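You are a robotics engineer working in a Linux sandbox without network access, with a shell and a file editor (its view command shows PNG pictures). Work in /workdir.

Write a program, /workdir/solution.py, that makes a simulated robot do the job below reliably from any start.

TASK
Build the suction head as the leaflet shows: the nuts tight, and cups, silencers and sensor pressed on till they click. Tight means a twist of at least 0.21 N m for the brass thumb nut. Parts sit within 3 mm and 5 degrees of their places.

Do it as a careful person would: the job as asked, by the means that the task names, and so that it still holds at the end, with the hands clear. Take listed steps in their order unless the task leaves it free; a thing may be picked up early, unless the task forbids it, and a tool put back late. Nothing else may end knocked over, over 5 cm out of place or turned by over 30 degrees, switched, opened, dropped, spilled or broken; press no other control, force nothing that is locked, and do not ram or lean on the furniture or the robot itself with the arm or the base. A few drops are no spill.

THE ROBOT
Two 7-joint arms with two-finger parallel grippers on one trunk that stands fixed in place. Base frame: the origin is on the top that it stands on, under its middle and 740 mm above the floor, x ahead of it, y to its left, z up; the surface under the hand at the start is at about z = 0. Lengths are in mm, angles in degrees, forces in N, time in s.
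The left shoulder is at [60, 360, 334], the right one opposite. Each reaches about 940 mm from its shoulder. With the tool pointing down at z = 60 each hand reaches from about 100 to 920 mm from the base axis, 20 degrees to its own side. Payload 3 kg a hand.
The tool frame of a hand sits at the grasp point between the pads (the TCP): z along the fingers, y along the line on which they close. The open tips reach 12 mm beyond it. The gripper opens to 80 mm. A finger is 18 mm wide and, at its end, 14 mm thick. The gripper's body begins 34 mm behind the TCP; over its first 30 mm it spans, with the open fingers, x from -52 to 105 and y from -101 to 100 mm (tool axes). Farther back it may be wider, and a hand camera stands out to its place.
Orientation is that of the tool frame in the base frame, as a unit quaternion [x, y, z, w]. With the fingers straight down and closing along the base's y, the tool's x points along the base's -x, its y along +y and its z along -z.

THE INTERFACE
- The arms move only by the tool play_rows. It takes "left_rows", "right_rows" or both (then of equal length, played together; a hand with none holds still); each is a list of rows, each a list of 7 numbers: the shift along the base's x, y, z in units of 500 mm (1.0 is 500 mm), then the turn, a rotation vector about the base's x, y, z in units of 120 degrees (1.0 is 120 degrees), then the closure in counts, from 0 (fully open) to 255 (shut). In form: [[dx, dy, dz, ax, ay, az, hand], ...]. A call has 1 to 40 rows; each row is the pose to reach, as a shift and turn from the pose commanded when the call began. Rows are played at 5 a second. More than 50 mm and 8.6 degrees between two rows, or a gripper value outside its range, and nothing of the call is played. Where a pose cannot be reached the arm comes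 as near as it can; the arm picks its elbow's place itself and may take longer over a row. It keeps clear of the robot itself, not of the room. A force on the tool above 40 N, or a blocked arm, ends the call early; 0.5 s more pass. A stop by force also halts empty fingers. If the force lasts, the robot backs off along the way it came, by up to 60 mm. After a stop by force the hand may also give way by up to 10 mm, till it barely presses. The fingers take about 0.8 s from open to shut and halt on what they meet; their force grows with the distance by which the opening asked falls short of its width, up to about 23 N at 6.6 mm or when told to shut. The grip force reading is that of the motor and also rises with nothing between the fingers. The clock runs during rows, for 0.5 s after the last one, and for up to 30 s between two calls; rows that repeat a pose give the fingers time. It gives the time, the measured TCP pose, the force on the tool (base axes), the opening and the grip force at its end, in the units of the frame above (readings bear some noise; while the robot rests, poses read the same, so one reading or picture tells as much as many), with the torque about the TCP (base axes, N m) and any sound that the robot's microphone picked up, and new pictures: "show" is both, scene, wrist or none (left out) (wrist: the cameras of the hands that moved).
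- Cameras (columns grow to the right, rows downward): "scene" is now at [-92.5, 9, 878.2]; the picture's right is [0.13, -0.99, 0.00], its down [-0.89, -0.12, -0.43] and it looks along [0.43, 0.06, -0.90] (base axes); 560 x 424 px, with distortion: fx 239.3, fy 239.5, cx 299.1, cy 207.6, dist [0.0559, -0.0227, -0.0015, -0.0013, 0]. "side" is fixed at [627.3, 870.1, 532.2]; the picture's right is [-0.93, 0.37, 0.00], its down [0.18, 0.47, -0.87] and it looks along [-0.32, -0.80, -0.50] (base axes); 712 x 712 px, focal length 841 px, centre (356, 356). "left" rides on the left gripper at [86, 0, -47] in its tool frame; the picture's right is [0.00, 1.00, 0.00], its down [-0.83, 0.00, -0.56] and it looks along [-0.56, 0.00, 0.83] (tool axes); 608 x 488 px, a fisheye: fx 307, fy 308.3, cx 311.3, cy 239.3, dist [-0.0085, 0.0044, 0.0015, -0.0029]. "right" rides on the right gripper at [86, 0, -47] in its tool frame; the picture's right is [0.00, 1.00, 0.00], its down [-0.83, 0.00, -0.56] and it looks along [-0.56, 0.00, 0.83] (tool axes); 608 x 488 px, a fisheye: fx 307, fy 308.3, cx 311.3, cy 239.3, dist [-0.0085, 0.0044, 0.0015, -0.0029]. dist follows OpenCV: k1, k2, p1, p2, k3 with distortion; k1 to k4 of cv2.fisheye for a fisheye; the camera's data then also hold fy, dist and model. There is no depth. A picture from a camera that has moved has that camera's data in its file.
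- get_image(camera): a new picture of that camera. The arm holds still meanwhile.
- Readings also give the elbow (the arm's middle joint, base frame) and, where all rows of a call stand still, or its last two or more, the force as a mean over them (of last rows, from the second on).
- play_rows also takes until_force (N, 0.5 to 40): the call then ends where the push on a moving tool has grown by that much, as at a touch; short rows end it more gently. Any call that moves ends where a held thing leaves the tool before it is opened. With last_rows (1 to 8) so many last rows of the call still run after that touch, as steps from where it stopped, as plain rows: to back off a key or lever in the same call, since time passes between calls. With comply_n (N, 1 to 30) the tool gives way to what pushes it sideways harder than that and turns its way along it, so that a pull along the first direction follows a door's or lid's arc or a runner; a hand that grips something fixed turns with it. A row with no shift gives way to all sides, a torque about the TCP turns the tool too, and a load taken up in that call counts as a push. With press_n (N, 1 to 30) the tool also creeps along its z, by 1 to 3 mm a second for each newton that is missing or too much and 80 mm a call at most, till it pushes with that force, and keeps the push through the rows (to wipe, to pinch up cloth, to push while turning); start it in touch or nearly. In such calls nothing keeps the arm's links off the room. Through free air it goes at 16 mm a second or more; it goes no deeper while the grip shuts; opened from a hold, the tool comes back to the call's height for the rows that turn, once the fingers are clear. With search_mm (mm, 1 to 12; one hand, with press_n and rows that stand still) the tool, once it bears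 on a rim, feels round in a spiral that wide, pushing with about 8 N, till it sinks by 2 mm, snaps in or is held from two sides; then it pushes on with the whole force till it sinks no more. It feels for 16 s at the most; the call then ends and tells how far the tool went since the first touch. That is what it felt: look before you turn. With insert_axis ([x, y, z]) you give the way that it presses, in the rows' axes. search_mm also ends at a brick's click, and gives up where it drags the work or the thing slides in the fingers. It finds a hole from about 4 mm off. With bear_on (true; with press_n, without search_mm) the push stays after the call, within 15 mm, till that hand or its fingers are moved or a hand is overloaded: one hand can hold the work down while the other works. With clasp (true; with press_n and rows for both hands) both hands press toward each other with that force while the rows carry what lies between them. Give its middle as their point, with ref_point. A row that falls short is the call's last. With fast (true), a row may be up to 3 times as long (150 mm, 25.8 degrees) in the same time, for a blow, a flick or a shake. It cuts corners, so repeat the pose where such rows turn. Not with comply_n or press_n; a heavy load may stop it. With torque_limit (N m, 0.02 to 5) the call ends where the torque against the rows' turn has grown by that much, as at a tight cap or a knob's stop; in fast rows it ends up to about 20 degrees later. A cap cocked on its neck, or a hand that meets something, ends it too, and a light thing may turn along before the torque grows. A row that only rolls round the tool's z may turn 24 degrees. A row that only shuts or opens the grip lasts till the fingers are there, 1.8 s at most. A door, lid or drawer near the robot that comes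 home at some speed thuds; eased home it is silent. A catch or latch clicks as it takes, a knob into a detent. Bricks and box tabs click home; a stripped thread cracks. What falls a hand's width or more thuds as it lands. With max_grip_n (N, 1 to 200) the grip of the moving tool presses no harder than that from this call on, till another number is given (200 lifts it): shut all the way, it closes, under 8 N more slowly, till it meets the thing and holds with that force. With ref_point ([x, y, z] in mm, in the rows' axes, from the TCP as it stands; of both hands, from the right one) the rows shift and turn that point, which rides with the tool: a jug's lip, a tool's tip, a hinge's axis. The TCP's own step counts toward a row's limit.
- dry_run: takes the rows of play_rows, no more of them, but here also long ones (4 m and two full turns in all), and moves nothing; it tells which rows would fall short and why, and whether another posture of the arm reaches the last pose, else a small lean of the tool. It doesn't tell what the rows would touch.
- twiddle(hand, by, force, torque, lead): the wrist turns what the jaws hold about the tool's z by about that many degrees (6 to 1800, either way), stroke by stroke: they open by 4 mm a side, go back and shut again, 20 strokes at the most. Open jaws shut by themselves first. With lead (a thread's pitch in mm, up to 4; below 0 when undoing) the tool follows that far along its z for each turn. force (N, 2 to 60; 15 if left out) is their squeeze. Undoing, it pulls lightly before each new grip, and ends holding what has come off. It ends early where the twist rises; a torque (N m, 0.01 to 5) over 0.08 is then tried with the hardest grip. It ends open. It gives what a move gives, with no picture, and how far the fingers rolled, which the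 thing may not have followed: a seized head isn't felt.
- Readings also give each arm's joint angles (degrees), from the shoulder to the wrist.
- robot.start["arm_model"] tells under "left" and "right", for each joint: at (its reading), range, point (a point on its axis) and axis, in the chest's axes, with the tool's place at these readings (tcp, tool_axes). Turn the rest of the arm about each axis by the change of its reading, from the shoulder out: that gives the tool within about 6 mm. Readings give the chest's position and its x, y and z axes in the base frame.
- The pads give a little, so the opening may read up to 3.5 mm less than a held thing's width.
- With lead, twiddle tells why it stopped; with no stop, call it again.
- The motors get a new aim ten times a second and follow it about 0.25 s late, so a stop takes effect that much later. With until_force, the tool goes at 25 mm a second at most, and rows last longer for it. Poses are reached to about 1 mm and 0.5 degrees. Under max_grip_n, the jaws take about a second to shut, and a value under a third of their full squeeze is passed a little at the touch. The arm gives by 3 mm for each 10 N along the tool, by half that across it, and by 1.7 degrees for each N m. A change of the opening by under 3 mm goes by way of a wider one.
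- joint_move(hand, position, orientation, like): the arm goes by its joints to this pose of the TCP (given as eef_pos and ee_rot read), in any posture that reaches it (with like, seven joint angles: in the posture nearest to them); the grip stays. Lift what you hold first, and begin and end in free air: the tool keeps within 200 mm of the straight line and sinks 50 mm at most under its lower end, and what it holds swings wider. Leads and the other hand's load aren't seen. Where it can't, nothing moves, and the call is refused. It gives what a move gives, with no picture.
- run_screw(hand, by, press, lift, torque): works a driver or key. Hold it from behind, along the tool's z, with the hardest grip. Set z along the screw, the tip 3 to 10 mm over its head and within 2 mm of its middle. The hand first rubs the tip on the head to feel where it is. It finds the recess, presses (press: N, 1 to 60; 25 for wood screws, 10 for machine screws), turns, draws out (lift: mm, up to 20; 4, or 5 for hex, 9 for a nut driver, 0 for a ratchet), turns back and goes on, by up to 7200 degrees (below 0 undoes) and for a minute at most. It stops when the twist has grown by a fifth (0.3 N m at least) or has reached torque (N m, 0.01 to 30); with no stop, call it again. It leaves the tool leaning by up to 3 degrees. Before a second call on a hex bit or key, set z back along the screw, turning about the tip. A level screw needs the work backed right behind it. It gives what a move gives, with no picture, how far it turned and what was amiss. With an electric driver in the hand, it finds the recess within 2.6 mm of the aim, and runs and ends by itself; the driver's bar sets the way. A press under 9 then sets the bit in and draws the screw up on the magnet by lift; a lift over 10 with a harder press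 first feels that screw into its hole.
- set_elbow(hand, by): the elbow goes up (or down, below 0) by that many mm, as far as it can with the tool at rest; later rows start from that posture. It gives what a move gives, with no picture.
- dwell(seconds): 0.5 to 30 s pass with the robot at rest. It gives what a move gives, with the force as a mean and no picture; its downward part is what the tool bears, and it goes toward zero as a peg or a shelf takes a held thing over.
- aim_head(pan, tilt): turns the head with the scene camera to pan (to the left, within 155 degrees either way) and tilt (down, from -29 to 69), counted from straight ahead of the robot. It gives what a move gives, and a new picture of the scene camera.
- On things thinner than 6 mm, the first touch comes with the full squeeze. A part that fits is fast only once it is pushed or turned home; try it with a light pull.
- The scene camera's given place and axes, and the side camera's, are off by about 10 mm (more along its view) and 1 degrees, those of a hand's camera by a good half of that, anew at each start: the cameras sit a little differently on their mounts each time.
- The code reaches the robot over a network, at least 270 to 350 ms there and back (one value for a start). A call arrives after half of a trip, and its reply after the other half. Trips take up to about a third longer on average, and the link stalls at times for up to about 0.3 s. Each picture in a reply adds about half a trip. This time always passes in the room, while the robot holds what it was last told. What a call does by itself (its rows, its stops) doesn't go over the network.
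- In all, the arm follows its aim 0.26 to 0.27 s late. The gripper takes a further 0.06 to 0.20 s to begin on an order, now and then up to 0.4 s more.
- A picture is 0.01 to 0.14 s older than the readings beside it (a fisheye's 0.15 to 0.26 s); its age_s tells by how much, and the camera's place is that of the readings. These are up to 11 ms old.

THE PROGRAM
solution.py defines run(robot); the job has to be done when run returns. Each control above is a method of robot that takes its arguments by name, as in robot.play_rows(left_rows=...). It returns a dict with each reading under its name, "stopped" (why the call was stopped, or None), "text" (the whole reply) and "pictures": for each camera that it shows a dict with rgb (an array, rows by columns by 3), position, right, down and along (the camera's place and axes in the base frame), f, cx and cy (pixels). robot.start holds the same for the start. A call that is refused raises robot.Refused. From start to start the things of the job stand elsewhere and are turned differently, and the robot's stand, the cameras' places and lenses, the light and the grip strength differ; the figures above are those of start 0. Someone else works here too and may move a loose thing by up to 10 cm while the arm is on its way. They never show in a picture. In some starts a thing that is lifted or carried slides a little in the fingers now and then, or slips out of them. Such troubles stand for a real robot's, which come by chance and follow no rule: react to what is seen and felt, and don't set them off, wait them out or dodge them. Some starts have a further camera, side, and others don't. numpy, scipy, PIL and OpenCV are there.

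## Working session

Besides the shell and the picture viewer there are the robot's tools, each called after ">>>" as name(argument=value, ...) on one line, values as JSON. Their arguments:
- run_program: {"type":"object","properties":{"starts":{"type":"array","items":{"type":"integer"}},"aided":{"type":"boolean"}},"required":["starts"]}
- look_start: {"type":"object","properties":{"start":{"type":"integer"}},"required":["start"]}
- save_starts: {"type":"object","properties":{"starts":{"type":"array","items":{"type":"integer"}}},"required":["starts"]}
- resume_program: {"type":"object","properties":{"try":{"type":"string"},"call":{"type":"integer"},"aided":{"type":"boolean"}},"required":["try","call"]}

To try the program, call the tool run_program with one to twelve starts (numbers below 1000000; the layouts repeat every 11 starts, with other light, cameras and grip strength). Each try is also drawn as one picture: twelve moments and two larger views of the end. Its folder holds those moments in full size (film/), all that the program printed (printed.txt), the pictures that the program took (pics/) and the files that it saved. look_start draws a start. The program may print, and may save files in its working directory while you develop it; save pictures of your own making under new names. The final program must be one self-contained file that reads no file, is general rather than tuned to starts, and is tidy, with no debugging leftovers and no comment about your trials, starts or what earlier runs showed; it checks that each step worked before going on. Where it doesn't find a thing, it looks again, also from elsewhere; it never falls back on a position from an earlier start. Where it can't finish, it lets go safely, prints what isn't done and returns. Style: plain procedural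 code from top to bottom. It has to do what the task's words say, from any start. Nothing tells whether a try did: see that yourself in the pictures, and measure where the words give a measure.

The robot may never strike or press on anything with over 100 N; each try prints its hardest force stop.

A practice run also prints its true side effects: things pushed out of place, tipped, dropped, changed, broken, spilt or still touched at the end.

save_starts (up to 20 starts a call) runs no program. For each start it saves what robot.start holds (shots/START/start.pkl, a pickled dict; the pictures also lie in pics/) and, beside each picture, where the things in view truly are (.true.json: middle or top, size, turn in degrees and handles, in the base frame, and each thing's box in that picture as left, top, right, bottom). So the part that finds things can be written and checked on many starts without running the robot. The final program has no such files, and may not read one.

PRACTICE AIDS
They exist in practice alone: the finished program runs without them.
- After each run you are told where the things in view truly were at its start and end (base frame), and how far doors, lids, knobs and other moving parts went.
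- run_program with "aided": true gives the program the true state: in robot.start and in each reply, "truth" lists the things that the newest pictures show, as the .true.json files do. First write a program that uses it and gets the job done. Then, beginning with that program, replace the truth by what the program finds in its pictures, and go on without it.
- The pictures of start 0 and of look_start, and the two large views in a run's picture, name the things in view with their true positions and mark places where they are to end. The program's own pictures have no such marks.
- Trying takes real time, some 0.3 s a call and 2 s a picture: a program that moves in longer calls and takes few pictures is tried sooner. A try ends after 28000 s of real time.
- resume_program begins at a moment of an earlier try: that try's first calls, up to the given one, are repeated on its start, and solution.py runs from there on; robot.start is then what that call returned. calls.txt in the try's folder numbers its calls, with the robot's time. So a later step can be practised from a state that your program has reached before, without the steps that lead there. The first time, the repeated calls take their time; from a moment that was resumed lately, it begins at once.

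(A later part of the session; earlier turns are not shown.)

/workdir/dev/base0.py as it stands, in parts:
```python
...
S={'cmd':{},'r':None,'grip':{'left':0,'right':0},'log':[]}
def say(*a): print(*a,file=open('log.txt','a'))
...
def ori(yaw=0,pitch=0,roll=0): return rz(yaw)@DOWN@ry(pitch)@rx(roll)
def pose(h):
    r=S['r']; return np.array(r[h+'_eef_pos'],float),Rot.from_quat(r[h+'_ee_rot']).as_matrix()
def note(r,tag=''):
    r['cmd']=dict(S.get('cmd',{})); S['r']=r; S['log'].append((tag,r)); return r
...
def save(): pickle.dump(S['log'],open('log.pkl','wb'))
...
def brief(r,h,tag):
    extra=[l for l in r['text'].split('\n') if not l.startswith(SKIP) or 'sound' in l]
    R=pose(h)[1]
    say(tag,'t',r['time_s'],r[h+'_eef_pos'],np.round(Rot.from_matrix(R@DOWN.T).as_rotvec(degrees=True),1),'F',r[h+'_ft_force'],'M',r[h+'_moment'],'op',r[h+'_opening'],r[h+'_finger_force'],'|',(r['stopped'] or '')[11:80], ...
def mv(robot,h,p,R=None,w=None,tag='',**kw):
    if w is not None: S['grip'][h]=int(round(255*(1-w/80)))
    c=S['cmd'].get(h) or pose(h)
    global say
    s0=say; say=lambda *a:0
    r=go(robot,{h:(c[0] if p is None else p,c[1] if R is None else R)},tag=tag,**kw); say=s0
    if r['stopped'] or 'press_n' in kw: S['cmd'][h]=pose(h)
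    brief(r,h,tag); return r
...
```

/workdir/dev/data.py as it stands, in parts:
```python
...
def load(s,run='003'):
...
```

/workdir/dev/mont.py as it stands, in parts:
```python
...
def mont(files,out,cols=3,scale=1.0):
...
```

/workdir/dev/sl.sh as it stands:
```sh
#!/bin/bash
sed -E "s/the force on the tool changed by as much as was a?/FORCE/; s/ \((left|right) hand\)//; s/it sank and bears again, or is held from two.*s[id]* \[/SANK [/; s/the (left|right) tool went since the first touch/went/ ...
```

```bash
cd /workdir; cat dev/cam.py dev/data.py dev/mont.py dev/m2.py dev/m5.py; sed -n '/^def run/,$p' runs/003_start1/solution.py
```

```text
import numpy as np, cv2, pickle
from scipy.spatial.transform import Rotation as Rot
from scipy.optimize import least_squares
np.set_printoptions(suppress=True,precision=3,linewidth=200)
def rz(a): return Rot.from_euler('z',a,degrees=True).as_matrix()
def rv(v): return Rot.from_rotvec(v,degrees=True).as_matrix()
def campose(p,c=np.zeros(6)):
    R=np.array([p['right'],p['down'],p['along']]).T
    u,_,vt=np.linalg.svd(R);R=u@vt
    return np.array(p['position'])+R@c[:3],R@rv(c[3:6])
def proj(p,pose,X):
    o,R=pose; Y=(np.asarray(X,float)-o)@R
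    r=np.hypot(Y[...,0],Y[...,1])+1e-9; th=np.arctan2(r,Y[...,2]); k=p['dist']; t2=th*th
    d=th*(1+t2*(k[0]+t2*(k[1]+t2*(k[2]+t2*k[3]))))/r
    return np.stack([p['cx']+p['f']*d*Y[...,0],p['cy']+p['fy']*d*Y[...,1]],-1)
def rays(p,pose,uv):
    uv=np.asarray(uv,float);x=(uv[...,0]-p['cx'])/p['f'];y=(uv[...,1]-p['cy'])/p['fy'];d=np.hypot(x,y)+1e-9;th=d.copy();k=p['dist']
    for _ in range(5):
        t2=th*th; th=d/(1+t2*(k[0]+t2*(k[1]+t2*(k[2]+t2*k[3]))))
    s=np.sin(th)/d
    return np.stack([x*s,y*s,np.cos(th)],-1)@pose[1].T
def onplane(p,pose,uv,z):
    d=rays(p,pose,uv);return pose[0]+d*((z-pose[0][2])/d[...,2])[...,None]
def ortho(p,pose,o,ax,ay,xr,yr,res):
    xs=np.arange(xr[0],xr[1],res);ys=np.arange(yr[0],yr[1],res)
    X=np.array(o)+xs[None,:,None]*np.array(ax)+ys[:,None,None]*np.array(ay)
    uv=proj(p,pose,X).astype(np.float32)
    return cv2.remap(p['rgb'],uv[...,0],uv[...,1],cv2.INTER_CUBIC)
def grid(im,xr,yr,res,step=10):
    im=im.copy()
    for x in range(int(np.ceil(xr[0]/step))*step,int(xr[1]),step):
        u=int(round((x-xr[0])/res)); im[::4,u:u+1]=(0,255,0); cv2.putText(im,str(x),(u+1,10),0,0.35,(255,255,0),1)
    for y in range(int(np.ceil(yr[0]/step))*step,int(yr[1]),step):
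        u=int(round((y-yr[0])/res)); im[u:u+1,::4]=(0,255,0); cv2.putText(im,str(y),(0,u-1),0,0.35,(255,255,0),1)
    return im
def show(im,name='a'): cv2.imwrite(f'/workdir/v/{name}.png',np.ascontiguousarray(im[...,::-1]) if im.ndim==3 else im)
import pickle,numpy as np
def load(s,run='003'):
    L=pickle.load(open(f'/workdir/runs/{run}_start{s}/log.pkl','rb'))
    P=[]
    for t,r in L:
        for h in('left','right'):
            if h in r['pictures']:
                p=dict(r['pictures'][h]);p['hand']=h;p['tag']=t;p['r']=r;P.append(p)
    tr={}
    for t,r in L:
        for x in r.get('truth',[]): tr[(x['name'],tuple(np.round(np.array(x['centre'])/5)))]=x
    return P,list(tr.values())
import sys,cv2,numpy as np,os
def mont(files,out,cols=3,scale=1.0):
    ims=[]
    for f in files:
        i=cv2.imread(f) if isinstance(f,str) else f
        if scale!=1: i=cv2.resize(i,None,fx=scale,fy=scale,interpolation=cv2.INTER_CUBIC if scale>1 else cv2.INTER_AREA)
        if isinstance(f,str): cv2.putText(i,os.path.basename(f)[:-4],(5,18),0,0.55,(0,255,255),1)
        ims.append(i)
    H=max(i.shape[0] for i in ims);W=max(i.shape[1] for i in ims)
    ims=[cv2.copyMakeBorder(i,0,H-i.shape[0],0,W-i.shape[1],0) for i in ims]
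    cols=min(cols,len(ims))
    while len(ims)%cols: ims.append(np.zeros_like(ims[0]))
    cv2.imwrite(out,np.vstack([np.hstack(ims[i:i+cols]) for i in range(0,len(ims),cols)]))
if __name__=='__main__':
    mont(sys.argv[3:],'/workdir/v/a.png',int(sys.argv[1]),float(sys.argv[2]))
from cam import *; from data import *
import sys
from scipy.ndimage import gaussian_filter1d
def outline(pieces,eye,step):
    c=np.vstack(pieces).mean(0); w=(c-eye)/np.linalg.norm(c-eye); u=np.cross(w,[0.31,0.95,0.05]);u/=np.linalg.norm(u);v=np.cross(w,u)
    flat=lambda X:(((X-eye)@np.array([u,v]).T)/((X-eye)@w)[:,None]*300)
    X=[];T=[]
    for V in pieces:
        H=V[cv2.convexHull(flat(V).astype(np.float32),returnPoints=False)[:,0]]
        D=np.roll(H,-1,0)-H; l=np.linalg.norm(D,axis=1); s=np.r_[0,np.cumsum(l)]
        t=np.arange(step/2,s[-1],step); i=np.searchsorted(s,t)-1
        X.append(H[i]+D[i]*((t-s[i])/l[i])[:,None]);T.append(D[i]/l[i][:,None])
    return np.vstack(X),np.vstack(T)
def search(p,pose,F,X,T,rng):
    uv=proj(p,pose,X); t=proj(p,pose,X+0.1*T)-uv; t/=np.linalg.norm(t,axis=1)[:,None]; n=np.stack([t[:,1],-t[:,0]],1)
    s=np.arange(-rng-2,rng+2.01,0.5)
    pr=0
    for k in(-1,0,1):
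        q=(uv[:,None]+n[:,None]*s[None,:,None]+k*t[:,None]).astype(np.float32)
        pr=pr+cv2.remap(F,q[...,0],q[...,1],cv2.INTER_LINEAR)/3
    g=-gaussian_filter1d(pr,1.2,axis=1,order=1)*2
    j=(g*np.exp(-0.5*(s/rng)**2))[:,4:-4].argmax(1)+4; i=np.arange(len(j))
    a,b,c=g[i,j-1],g[i,j],g[i,j+1]; d=s[j]+0.5*np.clip(0.5*(a-c)/np.minimum(a-2*b+c,-1e-9),-1,1)
    ok=(uv[:,1]>5)&(uv[:,1]<400)&(np.hypot(uv[:,0]-304,uv[:,1]-244)<320)&(uv[:,0]>5)&(uv[:,0]<600)
    return uv+n*d[:,None],n,b*ok
def prism(xy,z0,z1): return np.array([[x,y,z] for x,y in xy for z in(z0,z1)])
def model(g):
    W,L,a,b,r,h,T=g
    plate=[prism([(W,L),(-W,L),(-W,-L),(W,-L)],-T,0)]
    hexa=[prism([(i*a+r*np.cos(t),j*b+r*np.sin(t)) for t in np.arange(6)*np.pi/3],0,h) for i in(-1,1) for j in(-1,0,1)]
    return plate,hexa
CAM=np.array([86,0,-47.5]);CR=np.array([[0,1,0],[-0.8264,0,-0.563],[-0.563,0,0.8264]]).T
def vpose(p,c,mode):
    o,R=campose(p)
    if mode>0:
        h=p['hand'];Rt=Rot.from_quat(p['r'][h+'_ee_rot']).as_matrix()
        o2=p['r'][h+'_eef_pos']+Rt@CAM;R2=Rt@CR
        o=o+(o2-o)*mode; R=rv(Rot.from_matrix(R2@R.T).as_rotvec(degrees=True)*mode)@R
    return o+R@c[:3],R@rv(c[3:6])
MAN={1:(359,200),2:(310,41),3:(370,-2),4:(373,104),5:(368,2),6:(325,-97),7:(357,-2),8:(365,-103),9:(356,-95),10:(364,-198),11:(364,2)}
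def brass(p):
    f=p['rgb'].astype(np.float32); return ((f[...,0]+f[...,1])/2-f[...,2])/(f[...,0]+30)
def blobs(p):
    m=(brass(p)>0.22).astype(np.uint8); m=cv2.morphologyEx(m,cv2.MORPH_CLOSE,np.ones((3,3)))
    n,l,st,c=cv2.connectedComponentsWithStats(m)
    return c[1:][(st[1:,4]>20)&(st[1:,4]<1500)]
def calib(s,mode,g0=np.array([58,158,32,58,9.6,6,0.5]),free=False):
    P,tr=load(s); P=[p for p in P if p['tag'] in('c',)]
    x=np.r_[MAN[s],58,0,np.zeros(12),1,1,1,1,0]
    C=lambda x,p:x[4:10] if p['hand']=='left' else x[10:16]
    N=np.array([[a*32,b*58,7] for a in(-1,1) for b in(-1,0,1)]);B=[blobs(p) for p in P]
    prior=lambda x:np.r_[x[4:16]/np.tile([6,6,6,.6,.6,.6],2),(x[16:20]-1)*10,x[20]]*0.5
    def res(x):
        o=[]
        for p,b in zip(P,B):
            uv=proj(p,vpose(p,C(x,p),mode),N@rz(x[3]).T+x[:3]); j=np.linalg.norm(uv[:,None]-b[None],axis=2).argmin(1); o.append((uv-b[j]).ravel())
        return np.concatenate(o+[prior(x)])
    x=least_squares(res,x,loss='soft_l1').x
    for rng in(5,2.5,2):
        obs=[]
        for p in P:
            po=vpose(p,C(x,p),mode); eye=(po[0]-x[:3])@rz(x[3])
            for k,(pieces,F,step,thr) in enumerate(zip(model(g0),(np.log(p['rgb'].mean(2).astype(np.float32)+30),brass(p)),(5,3),(0.05,0.04))):
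                X,T=outline(pieces,eye,step); sc=np.r_[x[16+2*k:18+2*k],1]
                q,n,w=search(p,po,F,(X*sc)@rz(x[3]).T+x[:3],T@rz(x[3]).T,rng); ok=w>thr
                obs.append((p,k,X[ok],q[ok],n[ok]))
        def res(x,split=False):
            o=[((proj(p,vpose(p,C(x,p),mode),(X*np.r_[x[16+2*k:18+2*k],1])@rz(x[3]).T+x[:3])-q)*n).sum(1)+k*x[20] for p,k,X,q,n in obs]
            return o if split else np.concatenate(o+[prior(x)])
        r=least_squares(res,x,loss='cauchy',f_scale=rng/4);x=r.x
    o=res(x,True)
    print(s,mode,x[:4].round(1),x[4:16].round(1),(x[16:20]*g0[:4]).round(2),x[20].round(2),'mad %.3f %.3f'%(np.median(abs(np.concatenate(o[::2]))),np.median(abs(np.concatenate(o[1::2])))))
    return x
if __name__=='__main__':
    out={}
    for s in range(1,12):
        for mode in((0,0.5,1) if s<5 else (0,)): 
            x=calib(s,mode)
            if mode==0: out[s]=x
    pickle.dump(out,open('cal003.pkl','wb'))
from m4 import *
def PP(p,c): 
    q=dict(p);q['f']=p['f']*(1+c[6]/100);q['fy']=p['fy']*(1+c[6]/100);q['cx']=p['cx']+c[7];q['cy']=p['cy']+c[8];q['dist']=p['dist']+np.r_[c[9]/100,0,0,0];return q,vpose(p,c,1)
def fit2(P,x,sig):
    x=np.r_[x[:4],x[4:10],0,0,0,0,x[10:16],0,0,0,0,1,1,0]
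    C=lambda x,p:x[4:14] if p['hand']=='left' else x[14:24]
    prior=lambda x:np.r_[x[4:24]/np.tile([6,6,9,.6,.6,.6]+sig,2)]*0.5
    sc=lambda x,k:np.r_[x[24:26],1] if k==0 else 1
    for rng in(3,2.5,2):
        obs=[]
        for p in P:
            pp,po=PP(p,C(x,p)); eye=(po[0]-x[:3])@rz(x[3])
            for k,(pieces,F,step,thr) in enumerate(zip(model(g),(p['rgb'].mean(2).astype(np.float32),brass(p)*(p['rgb'][...,0].astype(np.float32)+30)),(5,3),(5,4))):
                X,T=outline(pieces,eye,step)
                q,n,w=search(pp,po,F,(X*sc(x,k))@rz(x[3]).T+x[:3],T@rz(x[3]).T,rng); ok=w>thr
                if k==0: ok&=X[:,2]>-0.1
                obs.append((p,k,X[ok],q[ok],n[ok]))
        def res(x,split=False):
            o=[((proj(*PP(p,C(x,p)),(X*sc(x,k))@rz(x[3]).T+x[:3])-q)*n).sum(1)+k*x[26] for p,k,X,q,n in obs]
            return o if split else np.concatenate(o+[prior(x)])
        r=least_squares(res,x,loss='cauchy',f_scale=rng/4);x=r.x
    o=res(x,True)
    return x,'mad %.3f %.3f'%(np.median(abs(np.concatenate(o[::2]))),np.median(abs(np.concatenate(o[1::2]))))
if __name__=='__main__':
    X=pickle.load(open('cal003b.pkl','rb'));out={}
    for s in range(1,12):
        P,_=load(s);P=[p for p in P if p['tag'] in('c','s1','s3')]
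        if s==3: P+=[p for p in load(3,'004')[0] if p['tag']=='n'][::5]
        for sig in([1,.001,.001,.001],[1,3,3,1]):
            x,m=fit2(P,X[s,1],sig); out[s]=x
            print(s,(x[:4]-np.r_[TRUE[s],0,0]).round(2),x[[6,16]].round(1),x[10:14].round(1),x[20:24].round(1),(x[24:26]*[60,157]).round(2),m)
    pickle.dump(out,open('cal003c.pkl','wb'))
def run(robot):
    note(robot.start,'start')
    try:
        home={'left':lookpose((380,330,0),450,0),'right':lookpose((380,-330,0),450,0)}
        r=go(robot,home,tag='s1',hold=2,show='wrist')
        s,o,yaw=findman([r['pictures']['left'],r['pictures']['right']]); print('manifold',s,o,yaw)
        away={'left':lookpose((380,560,0),400,40),'right':lookpose((380,-560,0),400,-40)}
        go(robot,away,tag='s2',hold=2,show='wrist')
        for h,g in(('left',1),('right',-1)):
            for yw,tilt,dist in [(30,15,260),(-30,0,260),(-90,25,260),(-150,10,260)]:
                go(robot,{h:lookpose((o[0]-20,o[1],60),dist,g*yw,tilt)},tag='c',hold=2,show='wrist')
            go(robot,{h:lookpose((330,g*330,0),330,-60*g,0)},tag='s3',hold=2,show='wrist')
            go(robot,{h:away[h]},tag='x')
    finally: save()
```

```bash
cd /workdir/dev; cat > t1.py <<'EOF'
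from cam import *; from data import *; from mont import mont
ims=[]
for s in (2,8):
    P,tr=load(s)
    ims+=[np.ascontiguousarray(P[i]['rgb'][...,::-1]) for i in (0,1,8)]
mont(ims,'/workdir/v/a.png',3)
r=P[0]['r']; print(r.keys()); print(r['text']); print({k:v for k,v in P[0].items() if k not in('rgb','r')}); print(tr[0])
L=pickle.load(open('/workdir/runs/003_start8/log.pkl','rb')); print(L[0][1]['arm_model'])
EOF
python3 t1.py
```

```text
dict_keys(['stopped', 'text', 'time_s', 'left_eef_pos', 'left_ee_rot', 'left_ft_force', 'left_moment', 'left_opening', 'left_finger_force', 'left_joint angles', 'left_elbow', 'right_eef_pos', 'right_ee_rot', 'right_ft_force', 'right_moment', 'right_opening', 'right_finger_force', 'right_joint angles', 'right_elbow', 'chest position', 'chest axes', 'truth', 'pictures', 'arm_model'])
time_s: 0.0
left_eef_pos: [511.3, 200.8, 320.3]
left_ee_rot: [0.0, 1.0, 0.0, 0.0]
left_ft_force: [-0.3, -0.7, 0.0]
left_moment: [0.02, -0.02, 0.01]
left_opening: 80.0
left_finger_force: 0.0
left_joint angles: [12.8, -11.0, 6.4, 132.8, 1.4, 58.1, 18.3]
left_elbow: [79.6, 347.4, 660.7]
right_eef_pos: [522.2, -225.5, 369.5]
right_ee_rot: [0.0, 1.0, 0.0, 0.0]
right_ft_force: [0.1, 0.5, -0.1]
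right_moment: [-0.02, 0.03, 0.0]
right_opening: 80.1
right_finger_force: 0.2
right_joint angles: [10.4, -13.0, 5.4, 127.4, 1.3, 65.6, 15.2]
right_elbow: [71.0, -351.8, 659.3]
chest position: [0.1, -0.0, 333.9]
chest axes: [[1.0, 0.0, 0.0], [0.0, 1.0, 0.0], [0.0, 0.0, 1.0]]
{'position': array([426.6, 200.2, 368.2]), 'right': array([ 0.001,  1.   , -0.001]), 'down': array([ 0.827, -0.   ,  0.563]), 'along': array([ 0.563, -0.001, -0.827]), 'f': 307.0, 'cx': 311.3, 'cy': 239.3, 'fy': 308.3, 'dist': array([-0.009,  0.004,  0.002, -0.003]), 'model': 'fisheye', 'age_s': 0.211, 'hand': 'left', 'tag': 'start'}
{'name': 'slotted side plate', 'centre': [443.0, 113.0, 31.0], 'size': [64.0, 112.0, 62.0], 'yaw': -67.0, 'tilt': 0, 'foot_top_z': [0.0, 62.0]}
{'left': {'at': [12.76, -10.99, 6.43, 132.8, 1.44, 58.13, 18.31], 'range': [[-164.0, 164.0], [-99.0, 99.0], [-164.0, 164.0], [6.0, 174.0], [-164.0, 164.0], [-33.0, 179.0], [-209.0, 119.0]], 'point': [[60.0, 360.0, 0.0], [60.0, 360.0, 0.0], [1.3, 373.3, 310.2], [77.7, 346.5, 325.9], [428.0, 228.4, 193.1], [428.0, 228.4, 193.1], [511.5, 200.8, 86.1]], 'axis': [[0.0, 0.0, -1.0], [0.2208, 0.9753, 0.0], [0.1859, -0.0421, -0.9817], [0.3266, 0.9449, 0.0213], [-0.8062, 0.2668, 0.528], [0.3141, 0.9494, 0.0], [0.0001, 0.0, 1.0]], 'slides': [False, False, False, False, False, False, False], 'tcp': [511.5, 200.8, -13.9], 'tool_axes': [[-1.0, 0.0, 0.0001], [0.0, 1.0, 0.0], [-0.0001, 0.0, -1.0]]}, 'right': {'at': [10.44, -13.01, 5.42, 127.39, 1.34, 65.57, 15.17], 'range': [[-164.0, 164.0], [-99.0, 99.0], [-164.0, 164.0], [6.0, 174.0], [-164.0, 164.0], [-33.0, 179.0], [-209.0, 119.0]], 'point': [[60.0, -360.0, 0.0], [60.0, -360.0, 0.0], [-10.0, -372.9, 307.9], [67.3, -350.7, 326.4], [437.2, -248.5, 242.7], [437.2, -248.5, 242.7], [522.1, -225.4,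 135.7]], 'axis': [[0.0, 0.0, 1.0], [-0.1811, 0.9835, 0.0], [-0.2214, -0.0408, 0.9743], [-0.2709, 0.9624, -0.0213], [0.8787, 0.2382, -0.4136], [-0.2616, 0.9652, 0.0], [-0.0001, 0.0, -1.0]], 'slides': [False, False, False, False, False, False, False], 'tcp': [522.1, -225.4, 35.7], 'tool_axes': [[-1.0, 0.0, 0.0001], [0.0, 1.0, 0.0], [-0.0001, 0.0, -1.0]]}}
```

View /workdir/v/a.png

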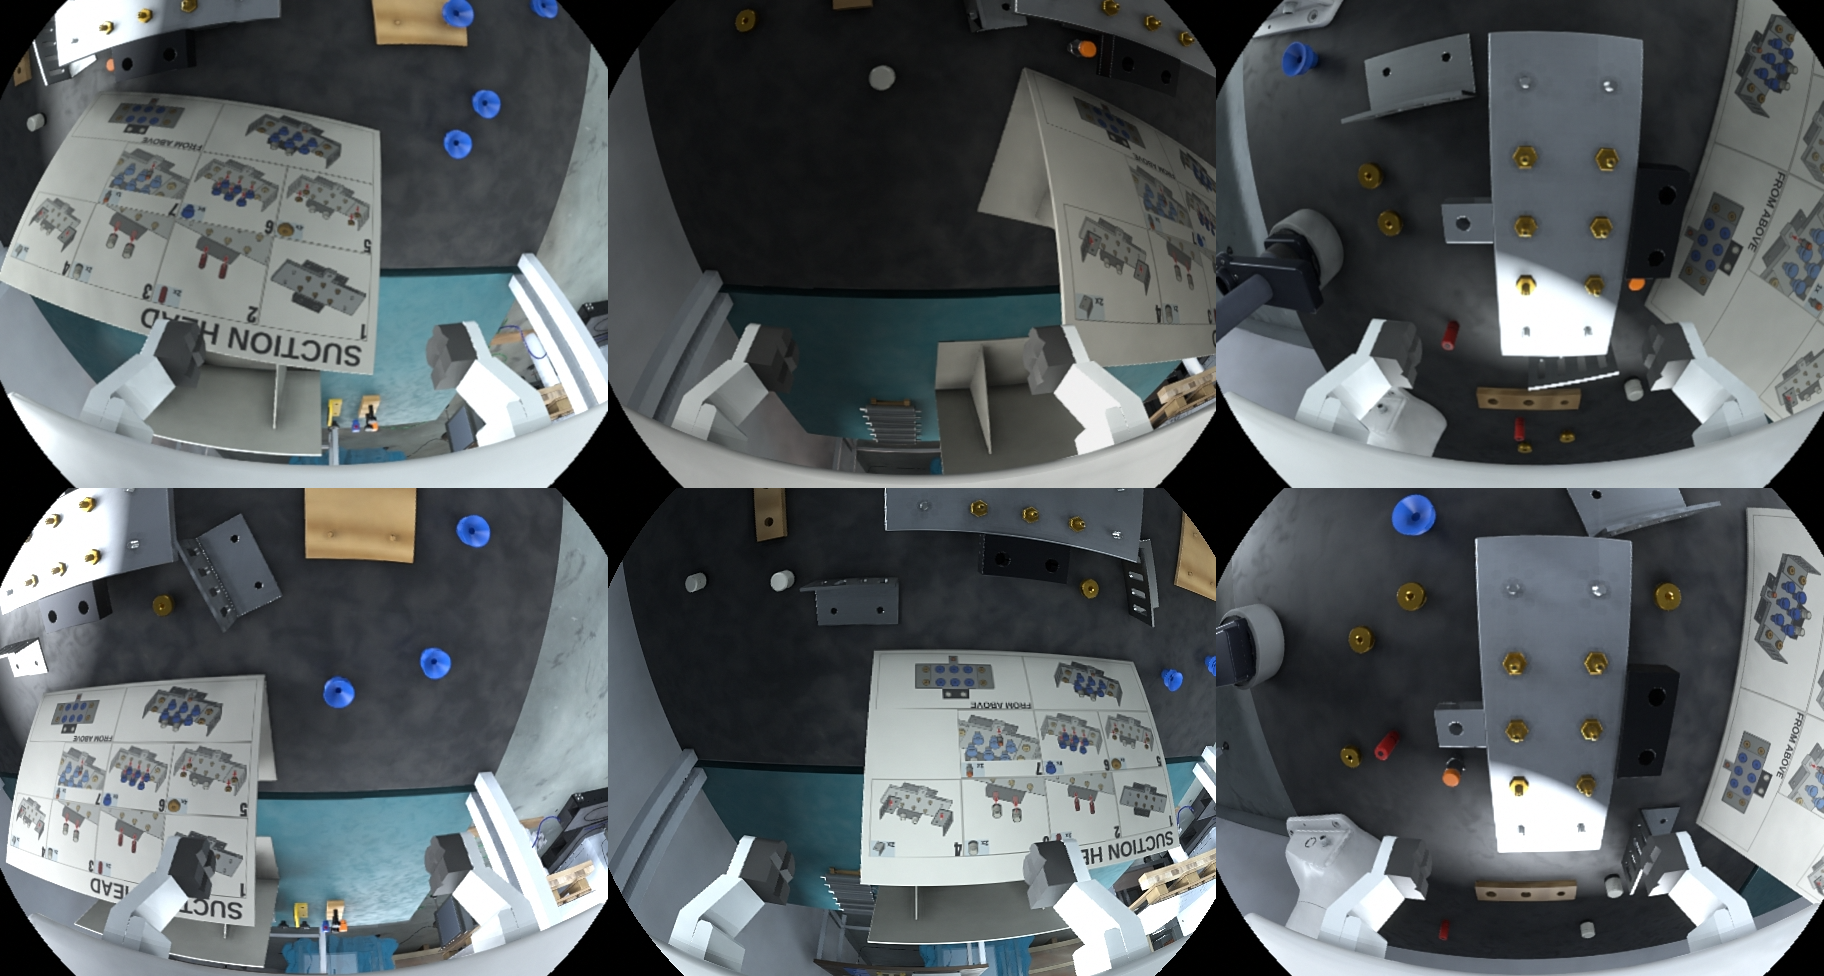

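```bash
cd /workdir; cp dev/base0.py solution.py; cat >> solution.py <<'EOF'
def cnt(w): return int(round(255*(1-w/80)))
def stroke(n,k=1,w=35,A=80):
    rows=[]
    for _ in range(k):
        rows+=[[0,0,0,0,0,0,255]]
        rows+=[[0,0,0,0,0,-A*i/n/120,255] for i in range(1,n+1)]
        rows+=[[0,0,0,0,0,-A/120,cnt(w)]]
        m=int(np.ceil(A/23))
        rows+=[[0,0,0,0,0,-A*i/m/120,cnt(w)] for i in range(m-1,-1,-1)]
    return rows
def run(robot):
    note(dict(robot.start),'start'); h='right'; S['grip'][h]=255; xy=(333,-116)
    try:
        for lim,n,k in ((0.25,4,4),(0.25,4,1),(0.25,10,1),(0.3,10,1),(0.35,10,1),(0.4,10,1),(0.5,10,1),(0.6,10,1),(0.8,10,1),(0.4,4,1)):
            if S['grip'][h]==255:
                mv(robot,h,None,w=35,tag='open')
                mv(robot,h,(*xy,88),ori(130),turn=8,tag='back')
            r=note(robot.play_rows(right_rows=stroke(n,k),torque_limit=lim,show='wrist')); brief(r,h,'turn %s %d %d'%(lim,n,k))
            if r['stopped']: S['cmd'][h]=pose(h); S['grip'][h]=255
        mv(robot,h,None,w=35,tag='open')
        for yaw in (50,130):
            mv(robot,h,(*xy,90),ori(yaw),tag='x'); mv(robot,h,(*xy,80),until_force=3,tag='touch wall')
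        mv(robot,h,(*xy,100),tag='x');mv(robot,h,(*xy,100),ori(90),w=12,tag='x'); mv(robot,h,(*xy,80),until_force=3,tag='touch nut')
        mv(robot,h,(*xy,100),tag='x')
        say(robot.dry_run(right_rows=[[0,0,0.2,0,0,0,0],[-0.5,0,0.2,0,0,0,0],[1.5,0,0.2,0,0,0,0]]))
    finally: save()
EOF
```

```text
(no output)
```

>>> resume_program(try="006_start3", call=154, aided=true)

```text
start 3: the program ran to its end; ended at 381 s after 26 calls; force stops 1, the hardest at 40 N; side effects: none; picture: runs/011_start3/film.png
truly, at the start (base frame, mm): slotted side plate middle [172.0, 25.0, 31.0], turned -3.0 degrees; slotted side plate middle [467.0, -173.0, 31.0], turned -24.0 degrees; ejector cartridge middle [251.0, -232.0, 21.0], turned 3.0 degrees; ejector cartridge middle [495.0, -329.0, 21.0], turned 132.0 degrees; suction cup middle [217.0, 250.0, 17.0], turned 30.0 degrees; suction cup middle [413.0, 219.0, 17.0], turned 139.0 degrees; suction cup middle [476.0, 140.0, 17.0], turned 50.0 degrees; suction cup middle [482.0, 387.0, 17.0], turned -34.0 degrees; suction cup middle [91.0, 224.0, 17.0], turned -178.0 degrees; suction cup middle [306.0, 233.0, 17.0], turned -24.0 degrees; brass thumb nut middle [527.0, 320.0, 8.0], turned -108.0 degrees; brass thumb nut middle [163.0, 440.0, 8.0], turned -12.0 degrees; brass thumb nut middle [214.0, -90.0, 8.0], turned -123.0 degrees; brass thumb nut middle [134.0, -206.0, 8.0], turned 102.0 degrees; silencer middle [254.0, -171.0, 17.0], turned -43.0 degrees; silencer middle [492.0, -400.0, 17.0], turned -90.0 degrees
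truly, at the end (base frame, mm): slotted side plate middle [172.0, 25.0, 31.0], turned -3.0 degrees; slotted side plate middle [366.0, -128.0, 89.0], turned -90.0 degrees; ejector cartridge middle [251.0, -232.0, 21.0], turned 3.0 degrees; suction cup middle [217.0, 250.0, 17.0], turned 30.0 degrees; suction cup middle [413.0, 219.0, 17.0], turned 139.0 degrees; suction cup middle [476.0, 140.0, 17.0], turned 50.0 degrees; suction cup middle [482.0, 387.0, 17.0], turned -34.0 degrees; suction cup middle [91.0, 224.0, 17.0], turned -178.0 degrees; suction cup middle [306.0, 233.0, 17.0], turned -24.0 degrees; brass thumb nut middle [527.0, 320.0, 8.0], turned -108.0 degrees; brass thumb nut middle [163.0, 440.0, 8.0], turned -12.0 degrees; brass thumb nut middle [333.0, -116.0, 70.0], turned -98.0 degrees; brass thumb nut middle [134.0, -206.0, 8.0], turned 102.0 degrees; silencer middle [254.0, -171.0, 17.0], turned -43.0 degrees; silencer middle [453.0, -30.0, 81.0], turned -90.0 degrees; carton sensor middle [422.0, -441.0, 23.0], turned 167.0 degrees
```

```bash
cd /workdir; grep -vE "^(open|back|x )" runs/011_start3/log.txt | dev/sl.sh | sed -E "s/\(' plate[^)]*\), //; s/by the amount asked; the command[a-z]*//" | cut -c1-700
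```

```text
turn 0.25 4 4 t 318.2 [333.7, -115.9, 87.8] yaw 130.4 F [-0.1, -0.7, -0.1] M [0.04, 0.03, -0.01] op 34.8 0.1 | [] [('mb nut', [333.0, -116.0, 70.0], -97.0, 0)]
turn 0.25 4 1 t 320.8 [334.0, -114.8, 88.1] yaw 57.6 F [0.3, 0.1, 0.7] M [-0.03, -0.03, -0.03] op 35.4 0.0 | row 6: the torque grew  [] [('mb nut', [333.0, -116.0, 70.0], -97.0, 0)]
turn 0.25 10 1 t 327.2 [333.1, -116.5, 87.9] yaw 1.022e+02 F [1.0, -2.0, 1.1] M [0.01, 0.0, 0.24] op 25.5 20.0 | row 6: the torque grew  [] [('mb nut', [333.0, -116.0, 70.0], -97.0, 0)]
turn 0.3 10 1 t 336.1 [333.2, -115.6, 88.4] yaw 1.296e+02 F [-0.6, -0.2, -0.3] M [0.0, 0.01, -0.01] op 35.3 0.0 | [] [('mb nut', [333.0, -116.0, 70.0], -97.0, 0)]
turn 0.35 10 1 t 341.4 [332.5, -115.3, 87.9] yaw 1.297e+02 F [-0.3, 0.4, 0.5] M [-0.01, -0.05, 0.0] op 35.3 0.1 | [] [('mb nut', [333.0, -116.0, 70.0], -97.0, 0)]
turn 0.4 10 1 t 346.4 [333.3, -115.7, 88.5] yaw 1.297e+02 F [0.8, -0.1, 0.2] M [-0.01, 0.02, 0.04] op 35.1 0.1 | [] [('mb nut', [333.0, -116.0, 70.0], -98.0, 0)]
turn 0.5 10 1 t 351.6 [332.8, -115.7, 88.4] yaw 1.296e+02 F [-0.1, 1.2, 0.7] M [-0.01, 0.0, -0.03] op 34.9 0.1 | [] [('mb nut', [333.0, -116.0, 70.0], -98.0, 0)]
turn 0.6 10 1 t 356.7 [333.2, -115.6, 88.3] yaw 1.298e+02 F [0.3, 0.4, 0.7] M [0.01, -0.02, 0.01] op 35.4 0.1 | [] [('mb nut', [333.0, -116.0, 70.0], -98.0, 0)]
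turn 0.8 10 1 t 361.6 [333.2, -115.4, 88.0] yaw 129.8 F [-1.4, 0.9, -0.1] M [-0.01, 0.0, 0.0] op 34.9 0.1 | [] [('mb nut', [333.0, -116.0, 70.0], -98.0, 0)]
turn 0.4 4 1 t 365.3 [333.3, -115.6, 87.9] yaw 129.8 F [0.6, 0.5, 0.1] M [0.01, 0.0, -0.02] op 34.7 0.0 | [] [('mb nut', [333.0, -116.0, 70.0], -98.0, 0)]
touch wall t 370.6 [332.4, -116.3, 86.3] yaw 49.4 F [-0.2, 0.7, -0.4] M [0.03, 0.01, 0.0] op 34.7 0.0 | row 1: the force on the tool passed its limit at 40 N (t 
touch wall t 375.1 [334.1, -115.6, 84.2] yaw 1.297e+02 F [0.5, -0.2, -0.5] M [-0.01, -0.01, 0.0] op 34.7 0.1 | row 1: FORCE 
touch nut t 379.7 [333.1, -116.0, 90.2] yaw 90.4 F [0.0, -0.8, 1.9] M [0.01, -0.01, 0.01] op 11.8 0.0 | row 1: FORCE 
{'stopped': None, 'text': 'right hand would fall short: row 3 (row 3: the arm is stretched; short by 257.0 mm and 0.0 degrees; no clear posture reaches the last pose from here)', 'right hand would fall short': 'row 3 (row 3: the arm is stretched; short by 257.0 mm and 0.0 degrees; no clear posture reaches the last pose from here)', 'truth': [{'name': 'slotted side plate', 'centre': [172.0, 25.0, 31.0], 'size': [64.0, 112.0, 62.0], 'yaw': -3.0, 'tilt': 0, 'foot_top_z': [0.0, 62.0]}, {'name': 'slotted side plate', 'centre': [366.0, -128.0, 89.0], 'size': [64.0, 112.0, 62.0], 'yaw': -90.0, 'tilt': 0, 'foot_top_z': [58.0, 120.0]}, {'name': 'ejector cartridge', 'centre': [251.0, -232.0, 21.0], 's
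```

```bash
cd /workdir; sed -i '/^def run/,$d' solution.py; cat >> solution.py <<'EOF'
def run(robot):
    note(dict(robot.start),'start'); h='right'; S['grip'][h]=255; xy=np.array((333,-116))
    try:
        mv(robot,h,None,w=35,tag='open')
        mv(robot,h,(*xy,88),ori(130),turn=8,tag='back')
        r=note(robot.play_rows(right_rows=stroke(4,3),torque_limit=0.15)); brief(r,h,'turn fast')
        S['cmd'][h]=pose(h); S['grip'][h]=255
        for lim,z,dx in ((0.3,82,0),(0.35,82,0),(0.4,82,0),(0.5,82,0),(0.3,77,0),(0.35,77,0),(0.4,77,0),(0.5,77,0),(0.3,82,5),(0.4,82,5),(0.3,84.5,0),(0.35,84.5,0)):
            mv(robot,h,None,w=35,tag='open')
            mv(robot,h,(xy[0],xy[1]+dx,z),ori(118),turn=8,tag='back')
            r=note(robot.play_rows(right_rows=stroke(7,1,A=36)[:8],torque_limit=lim)); brief(r,h,'turn %s %d %d'%(lim,z,dx))
            S['cmd'][h]=pose(h); S['grip'][h]=255
        mv(robot,h,None,w=35,tag='open',show='wrist')
    finally: save()
EOF
```

```text
(no output)
```

>>> resume_program(try="006_start3", call=154, aided=true)

```text
start 3: the program ran to its end; ended at 379 s after 40 calls; force stops 0; side effects: none; picture: runs/012_start3/film.png
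truly, at the start (base frame, mm): slotted side plate middle [172.0, 25.0, 31.0], turned -3.0 degrees; slotted side plate middle [467.0, -173.0, 31.0], turned -24.0 degrees; ejector cartridge middle [251.0, -232.0, 21.0], turned 3.0 degrees; ejector cartridge middle [495.0, -329.0, 21.0], turned 132.0 degrees; suction cup middle [217.0, 250.0, 17.0], turned 30.0 degrees; suction cup middle [413.0, 219.0, 17.0], turned 139.0 degrees; suction cup middle [476.0, 140.0, 17.0], turned 50.0 degrees; suction cup middle [482.0, 387.0, 17.0], turned -34.0 degrees; suction cup middle [91.0, 224.0, 17.0], turned -178.0 degrees; suction cup middle [306.0, 233.0, 17.0], turned -24.0 degrees; brass thumb nut middle [527.0, 320.0, 8.0], turned -108.0 degrees; brass thumb nut middle [163.0, 440.0, 8.0], turned -12.0 degrees; brass thumb nut middle [214.0, -90.0, 8.0], turned -123.0 degrees; brass thumb nut middle [134.0, -206.0, 8.0], turned 102.0 degrees; silencer middle [254.0, -171.0, 17.0], turned -43.0 degrees; silencer middle [492.0, -400.0, 17.0], turned -90.0 degrees
truly, at the end (base frame, mm): slotted side plate middle [172.0, 25.0, 31.0], turned -3.0 degrees; slotted side plate middle [366.0, -128.0, 89.0], turned -90.0 degrees; ejector cartridge middle [251.0, -232.0, 21.0], turned 3.0 degrees; suction cup middle [217.0, 250.0, 17.0], turned 30.0 degrees; suction cup middle [413.0, 219.0, 17.0], turned 139.0 degrees; suction cup middle [476.0, 140.0, 17.0], turned 50.0 degrees; suction cup middle [482.0, 387.0, 17.0], turned -34.0 degrees; suction cup middle [91.0, 224.0, 17.0], turned -178.0 degrees; suction cup middle [306.0, 233.0, 17.0], turned -24.0 degrees; brass thumb nut middle [527.0, 320.0, 8.0], turned -108.0 degrees; brass thumb nut middle [163.0, 440.0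, 8.0], turned -12.0 degrees; brass thumb nut middle [333.0, -116.0, 70.0], turned -102.0 degrees; brass thumb nut middle [134.0, -206.0, 8.0], turned 102.0 degrees; silencer middle [254.0, -171.0, 17.0], turned -43.0 degrees; silencer middle [453.0, -30.0, 81.0], turned -90.0 degrees; carton sensor middle [422.0, -441.0, 23.0], turned 167.0 degrees
```

```bash
cd /workdir; grep -vE "^(open|back|x )" runs/012_start3/log.txt | dev/sl.sh | sed -E "s/\(' plate[^)]*\), //; s/by the amount asked; the command[a-z]*//" | cut -c1-300
```

```text
turn fast t 307.4 [333.4, -115.1, 88.8] yaw 65.9 F [-0.2, -0.5, 0.0] M [0.03, 0.04, 0.08] op 25.2 20.3 | row 5: the torque grew  
turn 0.3 82 0 t 313.2 [332.9, -116.5, 82.2] yaw 105.3 F [1.2, -0.1, 0.5] M [-0.12, 0.03, -0.12] op 25.6 19.9 | row 5: the torque grew  
turn 0.35 82 0 t 317.9 [332.8, -115.9, 81.9] yaw 1.026e+02 F [0.2, -1.2, 0.8] M [-0.05, -0.11, 0.26] op 25.7 20.4 | row 6: the torque grew  
turn 0.4 82 0 t 323.6 [332.8, -116.2, 81.9] yaw 82.2 F [-0.6, -0.1, -1.1] M [-0.07, -0.06, 0.14] op 27.3 20.2 | 
turn 0.5 82 0 t 329.8 [332.8, -115.9, 82.2] yaw 81.9 F [0.1, -0.8, -0.5] M [-0.02, -0.08, 0.12] op 27.5 19.5 | 
turn 0.3 77 0 t 335.1 [333.1, -116.1, 76.7] yaw 100.6 F [-0.2, 0.2, 0.1] M [-0.04, -0.01, 0.2] op 25.8 20.0 | row 6: the torque grew  
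turn 0.35 77 0 t 340.7 [333.0, -115.7, 76.6] yaw 97.9 F [0.6, -0.6, 0.3] M [-0.01, -0.13, 0.14] op 26.5 19.8 | row 7: the torque grew  
turn 0.4 77 0 t 346.8 [333.1, -115.4, 76.9] yaw 82.2 F [0.6, -0.6, 0.8] M [0.03, -0.01, 0.18] op 27.5 19.6 | 
turn 0.5 77 0 t 353.8 [333.0, -116.4, 76.8] yaw 81.7 F [0.8, -0.5, -0.3] M [-0.07, -0.03, 0.12] op 27.6 19.7 | 
turn 0.3 82 5 t 360.1 [332.2, -111.1, 81.4] yaw 98.5 F [-0.9, 1.9, 0.3] M [0.04, 0.07, 0.05] op 25.6 20.2 | row 7: the torque grew  
turn 0.4 82 5 t 366.5 [333.9, -108.4, 81.7] yaw 82.5 F [4.6, 9.4, -0.9] M [0.15, 0.14, 0.39] op 27.2 20.1 | 
turn 0.3 84 0 t 372.5 [333.4, -118.5, 85.4] yaw 98.5 F [1.9, 0.5, -0.5] M [-0.05, -0.18, 0.22] op 25.4 20.5 | row 7: the torque grew  
turn 0.35 84 0 t 377.7 [332.7, -115.4, 84.5] yaw 97.5 F [-0.7, 0.5, 1.0] M [0.07, 0.11, 0.15] op 25.2 20.1 | row 7: the torque grew  
```

```bash
cd /workdir/dev; df -h /workdir | tail -1; ls ../runs/005_start3/pics | head -12; cat > t2.py <<'EOF'
from cam import *
for run in ('003_start1','003_start10','005_start3'):
    L=pickle.load(open(f'/workdir/runs/{run}/log.pkl','rb'))
    last={}
    for t,r in L:
        for h in('left','right'):
            q=np.array(r[h+'_joint angles'])
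            if h in last and abs(q-last[h]).max()<25: continue
            last[h]=q
            R=Rot.from_quat(r[h+'_ee_rot']).as_matrix()
            yaw=np.degrees(np.arctan2(-R[0,1],R[1,1])); pit=np.degrees(np.arctan2(R[2,0],-R[2,2]))
            if h=='right': print(run[:3],h[0],np.round(r[h+'_eef_pos']),round(yaw),round(pit),q.round(),np.round(r[h+'_elbow']))
print([k for k in L[5][1].keys()], L[5][1]['text'][-300:])
EOF
python3 t2.py
```

```text
/dev/vda        252G  2.0G   80G   3% /
000_left.json
000_left.png
000_right.json
000_right.png
000_scene.json
000_scene.png
000_side.json
000_side.png
003_right.json
003_right.png
007_right.json
007_right.png
003 r [618.   2. 287.] 0 0 [28. 23.  5. 94. -2. 63. 34.] [ 229. -260.  593.]
003 r [ 423. -334.  364.] 0 34 [ 10. -11.  -6. 124.   1. 101.   4.] [  81. -369.  660.]
003 r [337. 202. 244.] -30 19 [ 38.  20.  24. 108.  14.  54.  82.] [ 182. -225.  604.]
003 r [377. 223. 228.] 30 34 [ 42.  54.  27.  55.  -3. 104.  34.] [ 254. -133.  464.]
003 r [341. 167. 234.] 90 9 [ 30.  23.  37. 106. -19.  66. -15.] [ 194. -226.  597.]
003 r [326. 208. 238.] 150 24 [ 37.  27.  40. 102. -44.  70. -55.] [ 190. -198.  585.]
003 r [ 352. -290.  245.] 60 34 [  8. -20.  18. 152. -15.  76. -30.] [  23. -341.  659.]
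003 r [ 415. -591.  308.] -40 35 [-24.   2. -11. 118.   4.  95.   4.] [ 140. -410.  647.]
003 r [ 354. -506.  277.] 0 0 [-30. -36.   3. 162.   2.  55. -28.] [ -43. -294.  638.]
003 r [ 424. -330.  363.] 0 34 [-21. -11.  23. 124.   4. 101.  -0.] [  84. -335.  656.]
003 r [ 343. -198.  238.] -30 19 [-12. -29.  34. 156.  33.  67.  29.] [ -23. -295.  644.]
003 r [ 384. -176.  234.] 30 34 [ -9.  -2.  39. 133.   0.  82.  -1.] [ 124. -320.  654.]
003 r [ 345. -232.  235.] 90 9 [  6. -35.  25. 165.   7.  52. -69.] [ -63. -339.  635.]
003 r [ 332. -191.  238.] 150 24 [  18.  -41.   26.  173.  -10.   37. -102.] [ -96. -376.  621.]
003 r [ 353. -291.  243.] 60 34 [-18. -25.  42. 152.  -6.  73. -39.] [   0. -283.  646.]
003 r [ 414. -590.  312.] -40 34 [-52.   1.  18. 118.   3.  94.   5.] [ 134. -410.  647.]
005 r [ 565. -327.  314.] 0 0 [  1.  -6.   3. 128.   0.  58.   3.] [ 109. -352.  656.]
005 r [ 400. -400.  200.] 0 0 [ -4. -23.  -3. 165.  -2.  38.  -5.] [  14. -363.  657.]
005 r [ 495. -330.   87.] 0 0 [  1.  11.   2. 149.  -1.  20.   5.] [ 204. -349.  625.]
005 r [453. -29. 169.] 0 0 [ 20.   9.  20. 134.  -5.  37.  44.] [ 172. -290.  632.]
005 r [ 489. -399.  138.] 0 0 [ -3.   2.  -2. 151.  -0.  28.  -5.] [ 153. -367.  646.]
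005 r [451. -30. 158.] 0 0 [ 21.  11.  19. 135.  -6.  36.  44.] [ 176. -287.  631.]
005 r [ 494. -186.  139.] 66 0 [  4.   7.  18. 143.  -4.  30. -41.] [ 176. -326.  637.]
005 r [ 365. -158.  158.] 0 0 [  9. -12.  27. 162.  12.  30.  25.] [  58. -321.  658.]
005 r [212. -91. 142.] 90 0 [ 42. -19.  24. 172.  16.  27. -40.] [  16. -354.  655.]
005 r [213. -91.  58.] 90 0 [ 35.   6.  19. 170. -22.   6. -14.] [ 134. -276.  640.]
005 r [214. -91. 171.] 90 0 [ 36. -27.  31. 171.  23.  35. -46.] [ -34. -375.  648.]
005 r [ 333. -117.   98.] 90 0 [ 17.   1.  24. 162.  -1.  17. -48.] [ 129. -302.  651.]
005 r [ 332. -117.   93.] 60 0 [ 19.   2.  22. 162.  -3.  16. -17.] [ 132. -302.  647.]
005 r [ 333. -117.   94.] 90 0 [ 18.   2.  23. 162.  -3.  16. -46.] [ 132. -301.  646.]
005 r [ 317. -113.   93.] -20 -2 [ 24.   1.  18. 164.  -8.  16.  71.] [ 124. -302.  649.]
005 r [ 423. -444.  148.] 1 1 [  4.  -9. -19. 161.  -6.  28. -10.] [  89. -385.  660.]
005 r [ 423. -444.   32.] 0 1 [ -1.  17.  -8. 158.  18.   7. -26.] [ 228. -375.  614.]
005 r [ 424. -445.  169.] 0 1 [  9. -13. -24. 160. -10.  33.  -6.] [  68. -393.  659.]
005 r [279.   0. 169.] 1 1 [ 38.  -5.  20. 152.   4.  33.  55.] [  82. -306.  656.]
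005 r [ 400. -400.  190.] 1 1 [  6. -22. -15. 165.  -9.  37.  -2.] [  21. -386.  659.]
['stopped', 'text', 'time_s', 'left_eef_pos', 'left_ee_rot', 'left_ft_force', 'left_mean force', 'left_moment', 'left_opening', 'left_finger_force', 'left_joint angles', 'left_elbow', 'right_eef_pos', 'right_ee_rot', 'right_ft_force', 'right_mean force', 'right_moment', 'right_opening', 'right_finger_force', 'right_joint angles', 'right_elbow', "right joints allow a turn about the tool's z of", 'chest position', 'chest axes', 'truth', 'pictures', 'cmd'] _opening: 14.4
right_finger_force: 19.7
right_joint angles: [2.0, 19.3, 1.6, 148.0, -2.4, 12.7, 5.9]
right_elbow: [241.5, -351.9, 604.6]
right joints allow a turn about the tool's z of: [160.0, -260.0]
chest position: [-0.1, 0.0, 334.0]
chest axes: [[1.0, 0.0, 0.0], [0.0, 1.0, 0.0], [0.0, 0.0, 1.0]]
```

```bash
cd /workdir; sed -n '/^def findman/,/^def run/p' runs/003_start1/solution.py; cat dev/m4.py | head -30; cd dev; cat > t3.py <<'EOF'
from cam import *; from data import *
from m2 import vpose
from mont import mont
X=pickle.load(open('cal003b.pkl','rb'))
ims=[]
for s,idx in ((8,(1,3,0)),(2,(0,1,3))):
    P,tr=load(s); x=X[s,1]
    for i in idx:
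        im=np.ascontiguousarray(P[i]['rgb'][...,::-1]); 
        for u in range(0,608,50): cv2.line(im,(u,0),(u,6),(0,255,0)); cv2.putText(im,str(u),(u,16),0,0.35,(0,255,255))
        ims.append(im)
mont(ims,'/workdir/v/a.png',3)
EOF
python3 t3.py
```

```text
def findman(pics):
    best=(0,None)
    for p in pics:
        b=blobs(p)
        if len(b)<4: continue
        Q=onplane(p,campose(p),b,65)[:,:2]
        for a in Q:
            for c in Q:
                d=c-a
                if abs(np.linalg.norm(d)-116)>10 or d[1]<0: continue
                ey=d/np.linalg.norm(d);ex=np.array([ey[1],-ey[0]]);o=(a+c)/2+32*ex
                e=np.linalg.norm((o+NIP@np.array([ex,ey]))[:,None]-Q[None],axis=2).min(1)
                s=np.sum(np.maximum(0,1-e/12))
                if s>best[0]: best=(s,o,np.degrees(np.arctan2(ex[1],ex[0])))
    return best
def run(robot):
from m2 import *
TRUE={1:(365,200),2:(315,50),3:(365,0),4:(365,100),5:(365,0),6:(315,-100),7:(365,0),8:(365,-100),9:(365,-100),10:(365,-200),11:(365,0)}
g=np.array([60,157,32,58,9.4,6,0.5])
def fit(P,x,mode,fixscale=True,tags=None):
    x=np.r_[x[:16],1.];x[6]=x[12]=0
    C=lambda x,p:x[4:10] if p['hand']=='left' else x[10:16]
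    prior=lambda x:np.r_[x[4:16]/np.tile([6,6,6,.6,.6,.6],2),(x[16]-1)*(1e4 if fixscale else 1)]*0.5
    for rng in(8,4,2.5,2):
        obs=[]
        for p in P:
            po=vpose(p,C(x,p),mode); eye=(po[0]-x[:3])@rz(x[3])
            for k,(pieces,F,step,thr) in enumerate(zip(model(g),(np.log(p['rgb'].mean(2).astype(np.float32)+30),brass(p)),(5,3),(0.05,0.04))):
                X,T=outline(pieces,eye,step)
                q,n,w=search(p,po,F,(X*x[16])@rz(x[3]).T+x[:3],T@rz(x[3]).T,rng); ok=w>thr
                if k==0: ok&=X[:,2]>-0.1
                obs.append((p,k,X[ok],q[ok],n[ok]))
        def res(x,split=False):
            o=[((proj(p,vpose(p,C(x,p),mode),(X*x[16])@rz(x[3]).T+x[:3])-q)*n).sum(1) for p,k,X,q,n in obs]
            return o if split else np.concatenate(o+[prior(x)])
        r=least_squares(res,x,loss='cauchy',f_scale=rng/4);x=r.x
    o=res(x,True)
    return x,'mad %.3f %.3f'%(np.median(abs(np.concatenate(o[::2]))),np.median(abs(np.concatenate(o[1::2]))))
if __name__=='__main__':
    X=pickle.load(open('cal003.pkl','rb'));out={}
    for s in range(1,12):
        P,_=load(s);P=[p for p in P if p['tag'] in('c','s1','s3')]
        if s==3: P+=[p for p in load(3,'004')[0] if p['tag']=='n'][::5]
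        for mode in(0,0.5,1):
            x,m=fit(P,X[s],mode,False); out[s,mode]=x
            print(s,mode,(x[:4]-np.r_[TRUE[s],0,0]).round(2),x[4:16].round(1),x[16].round(4),m)
```

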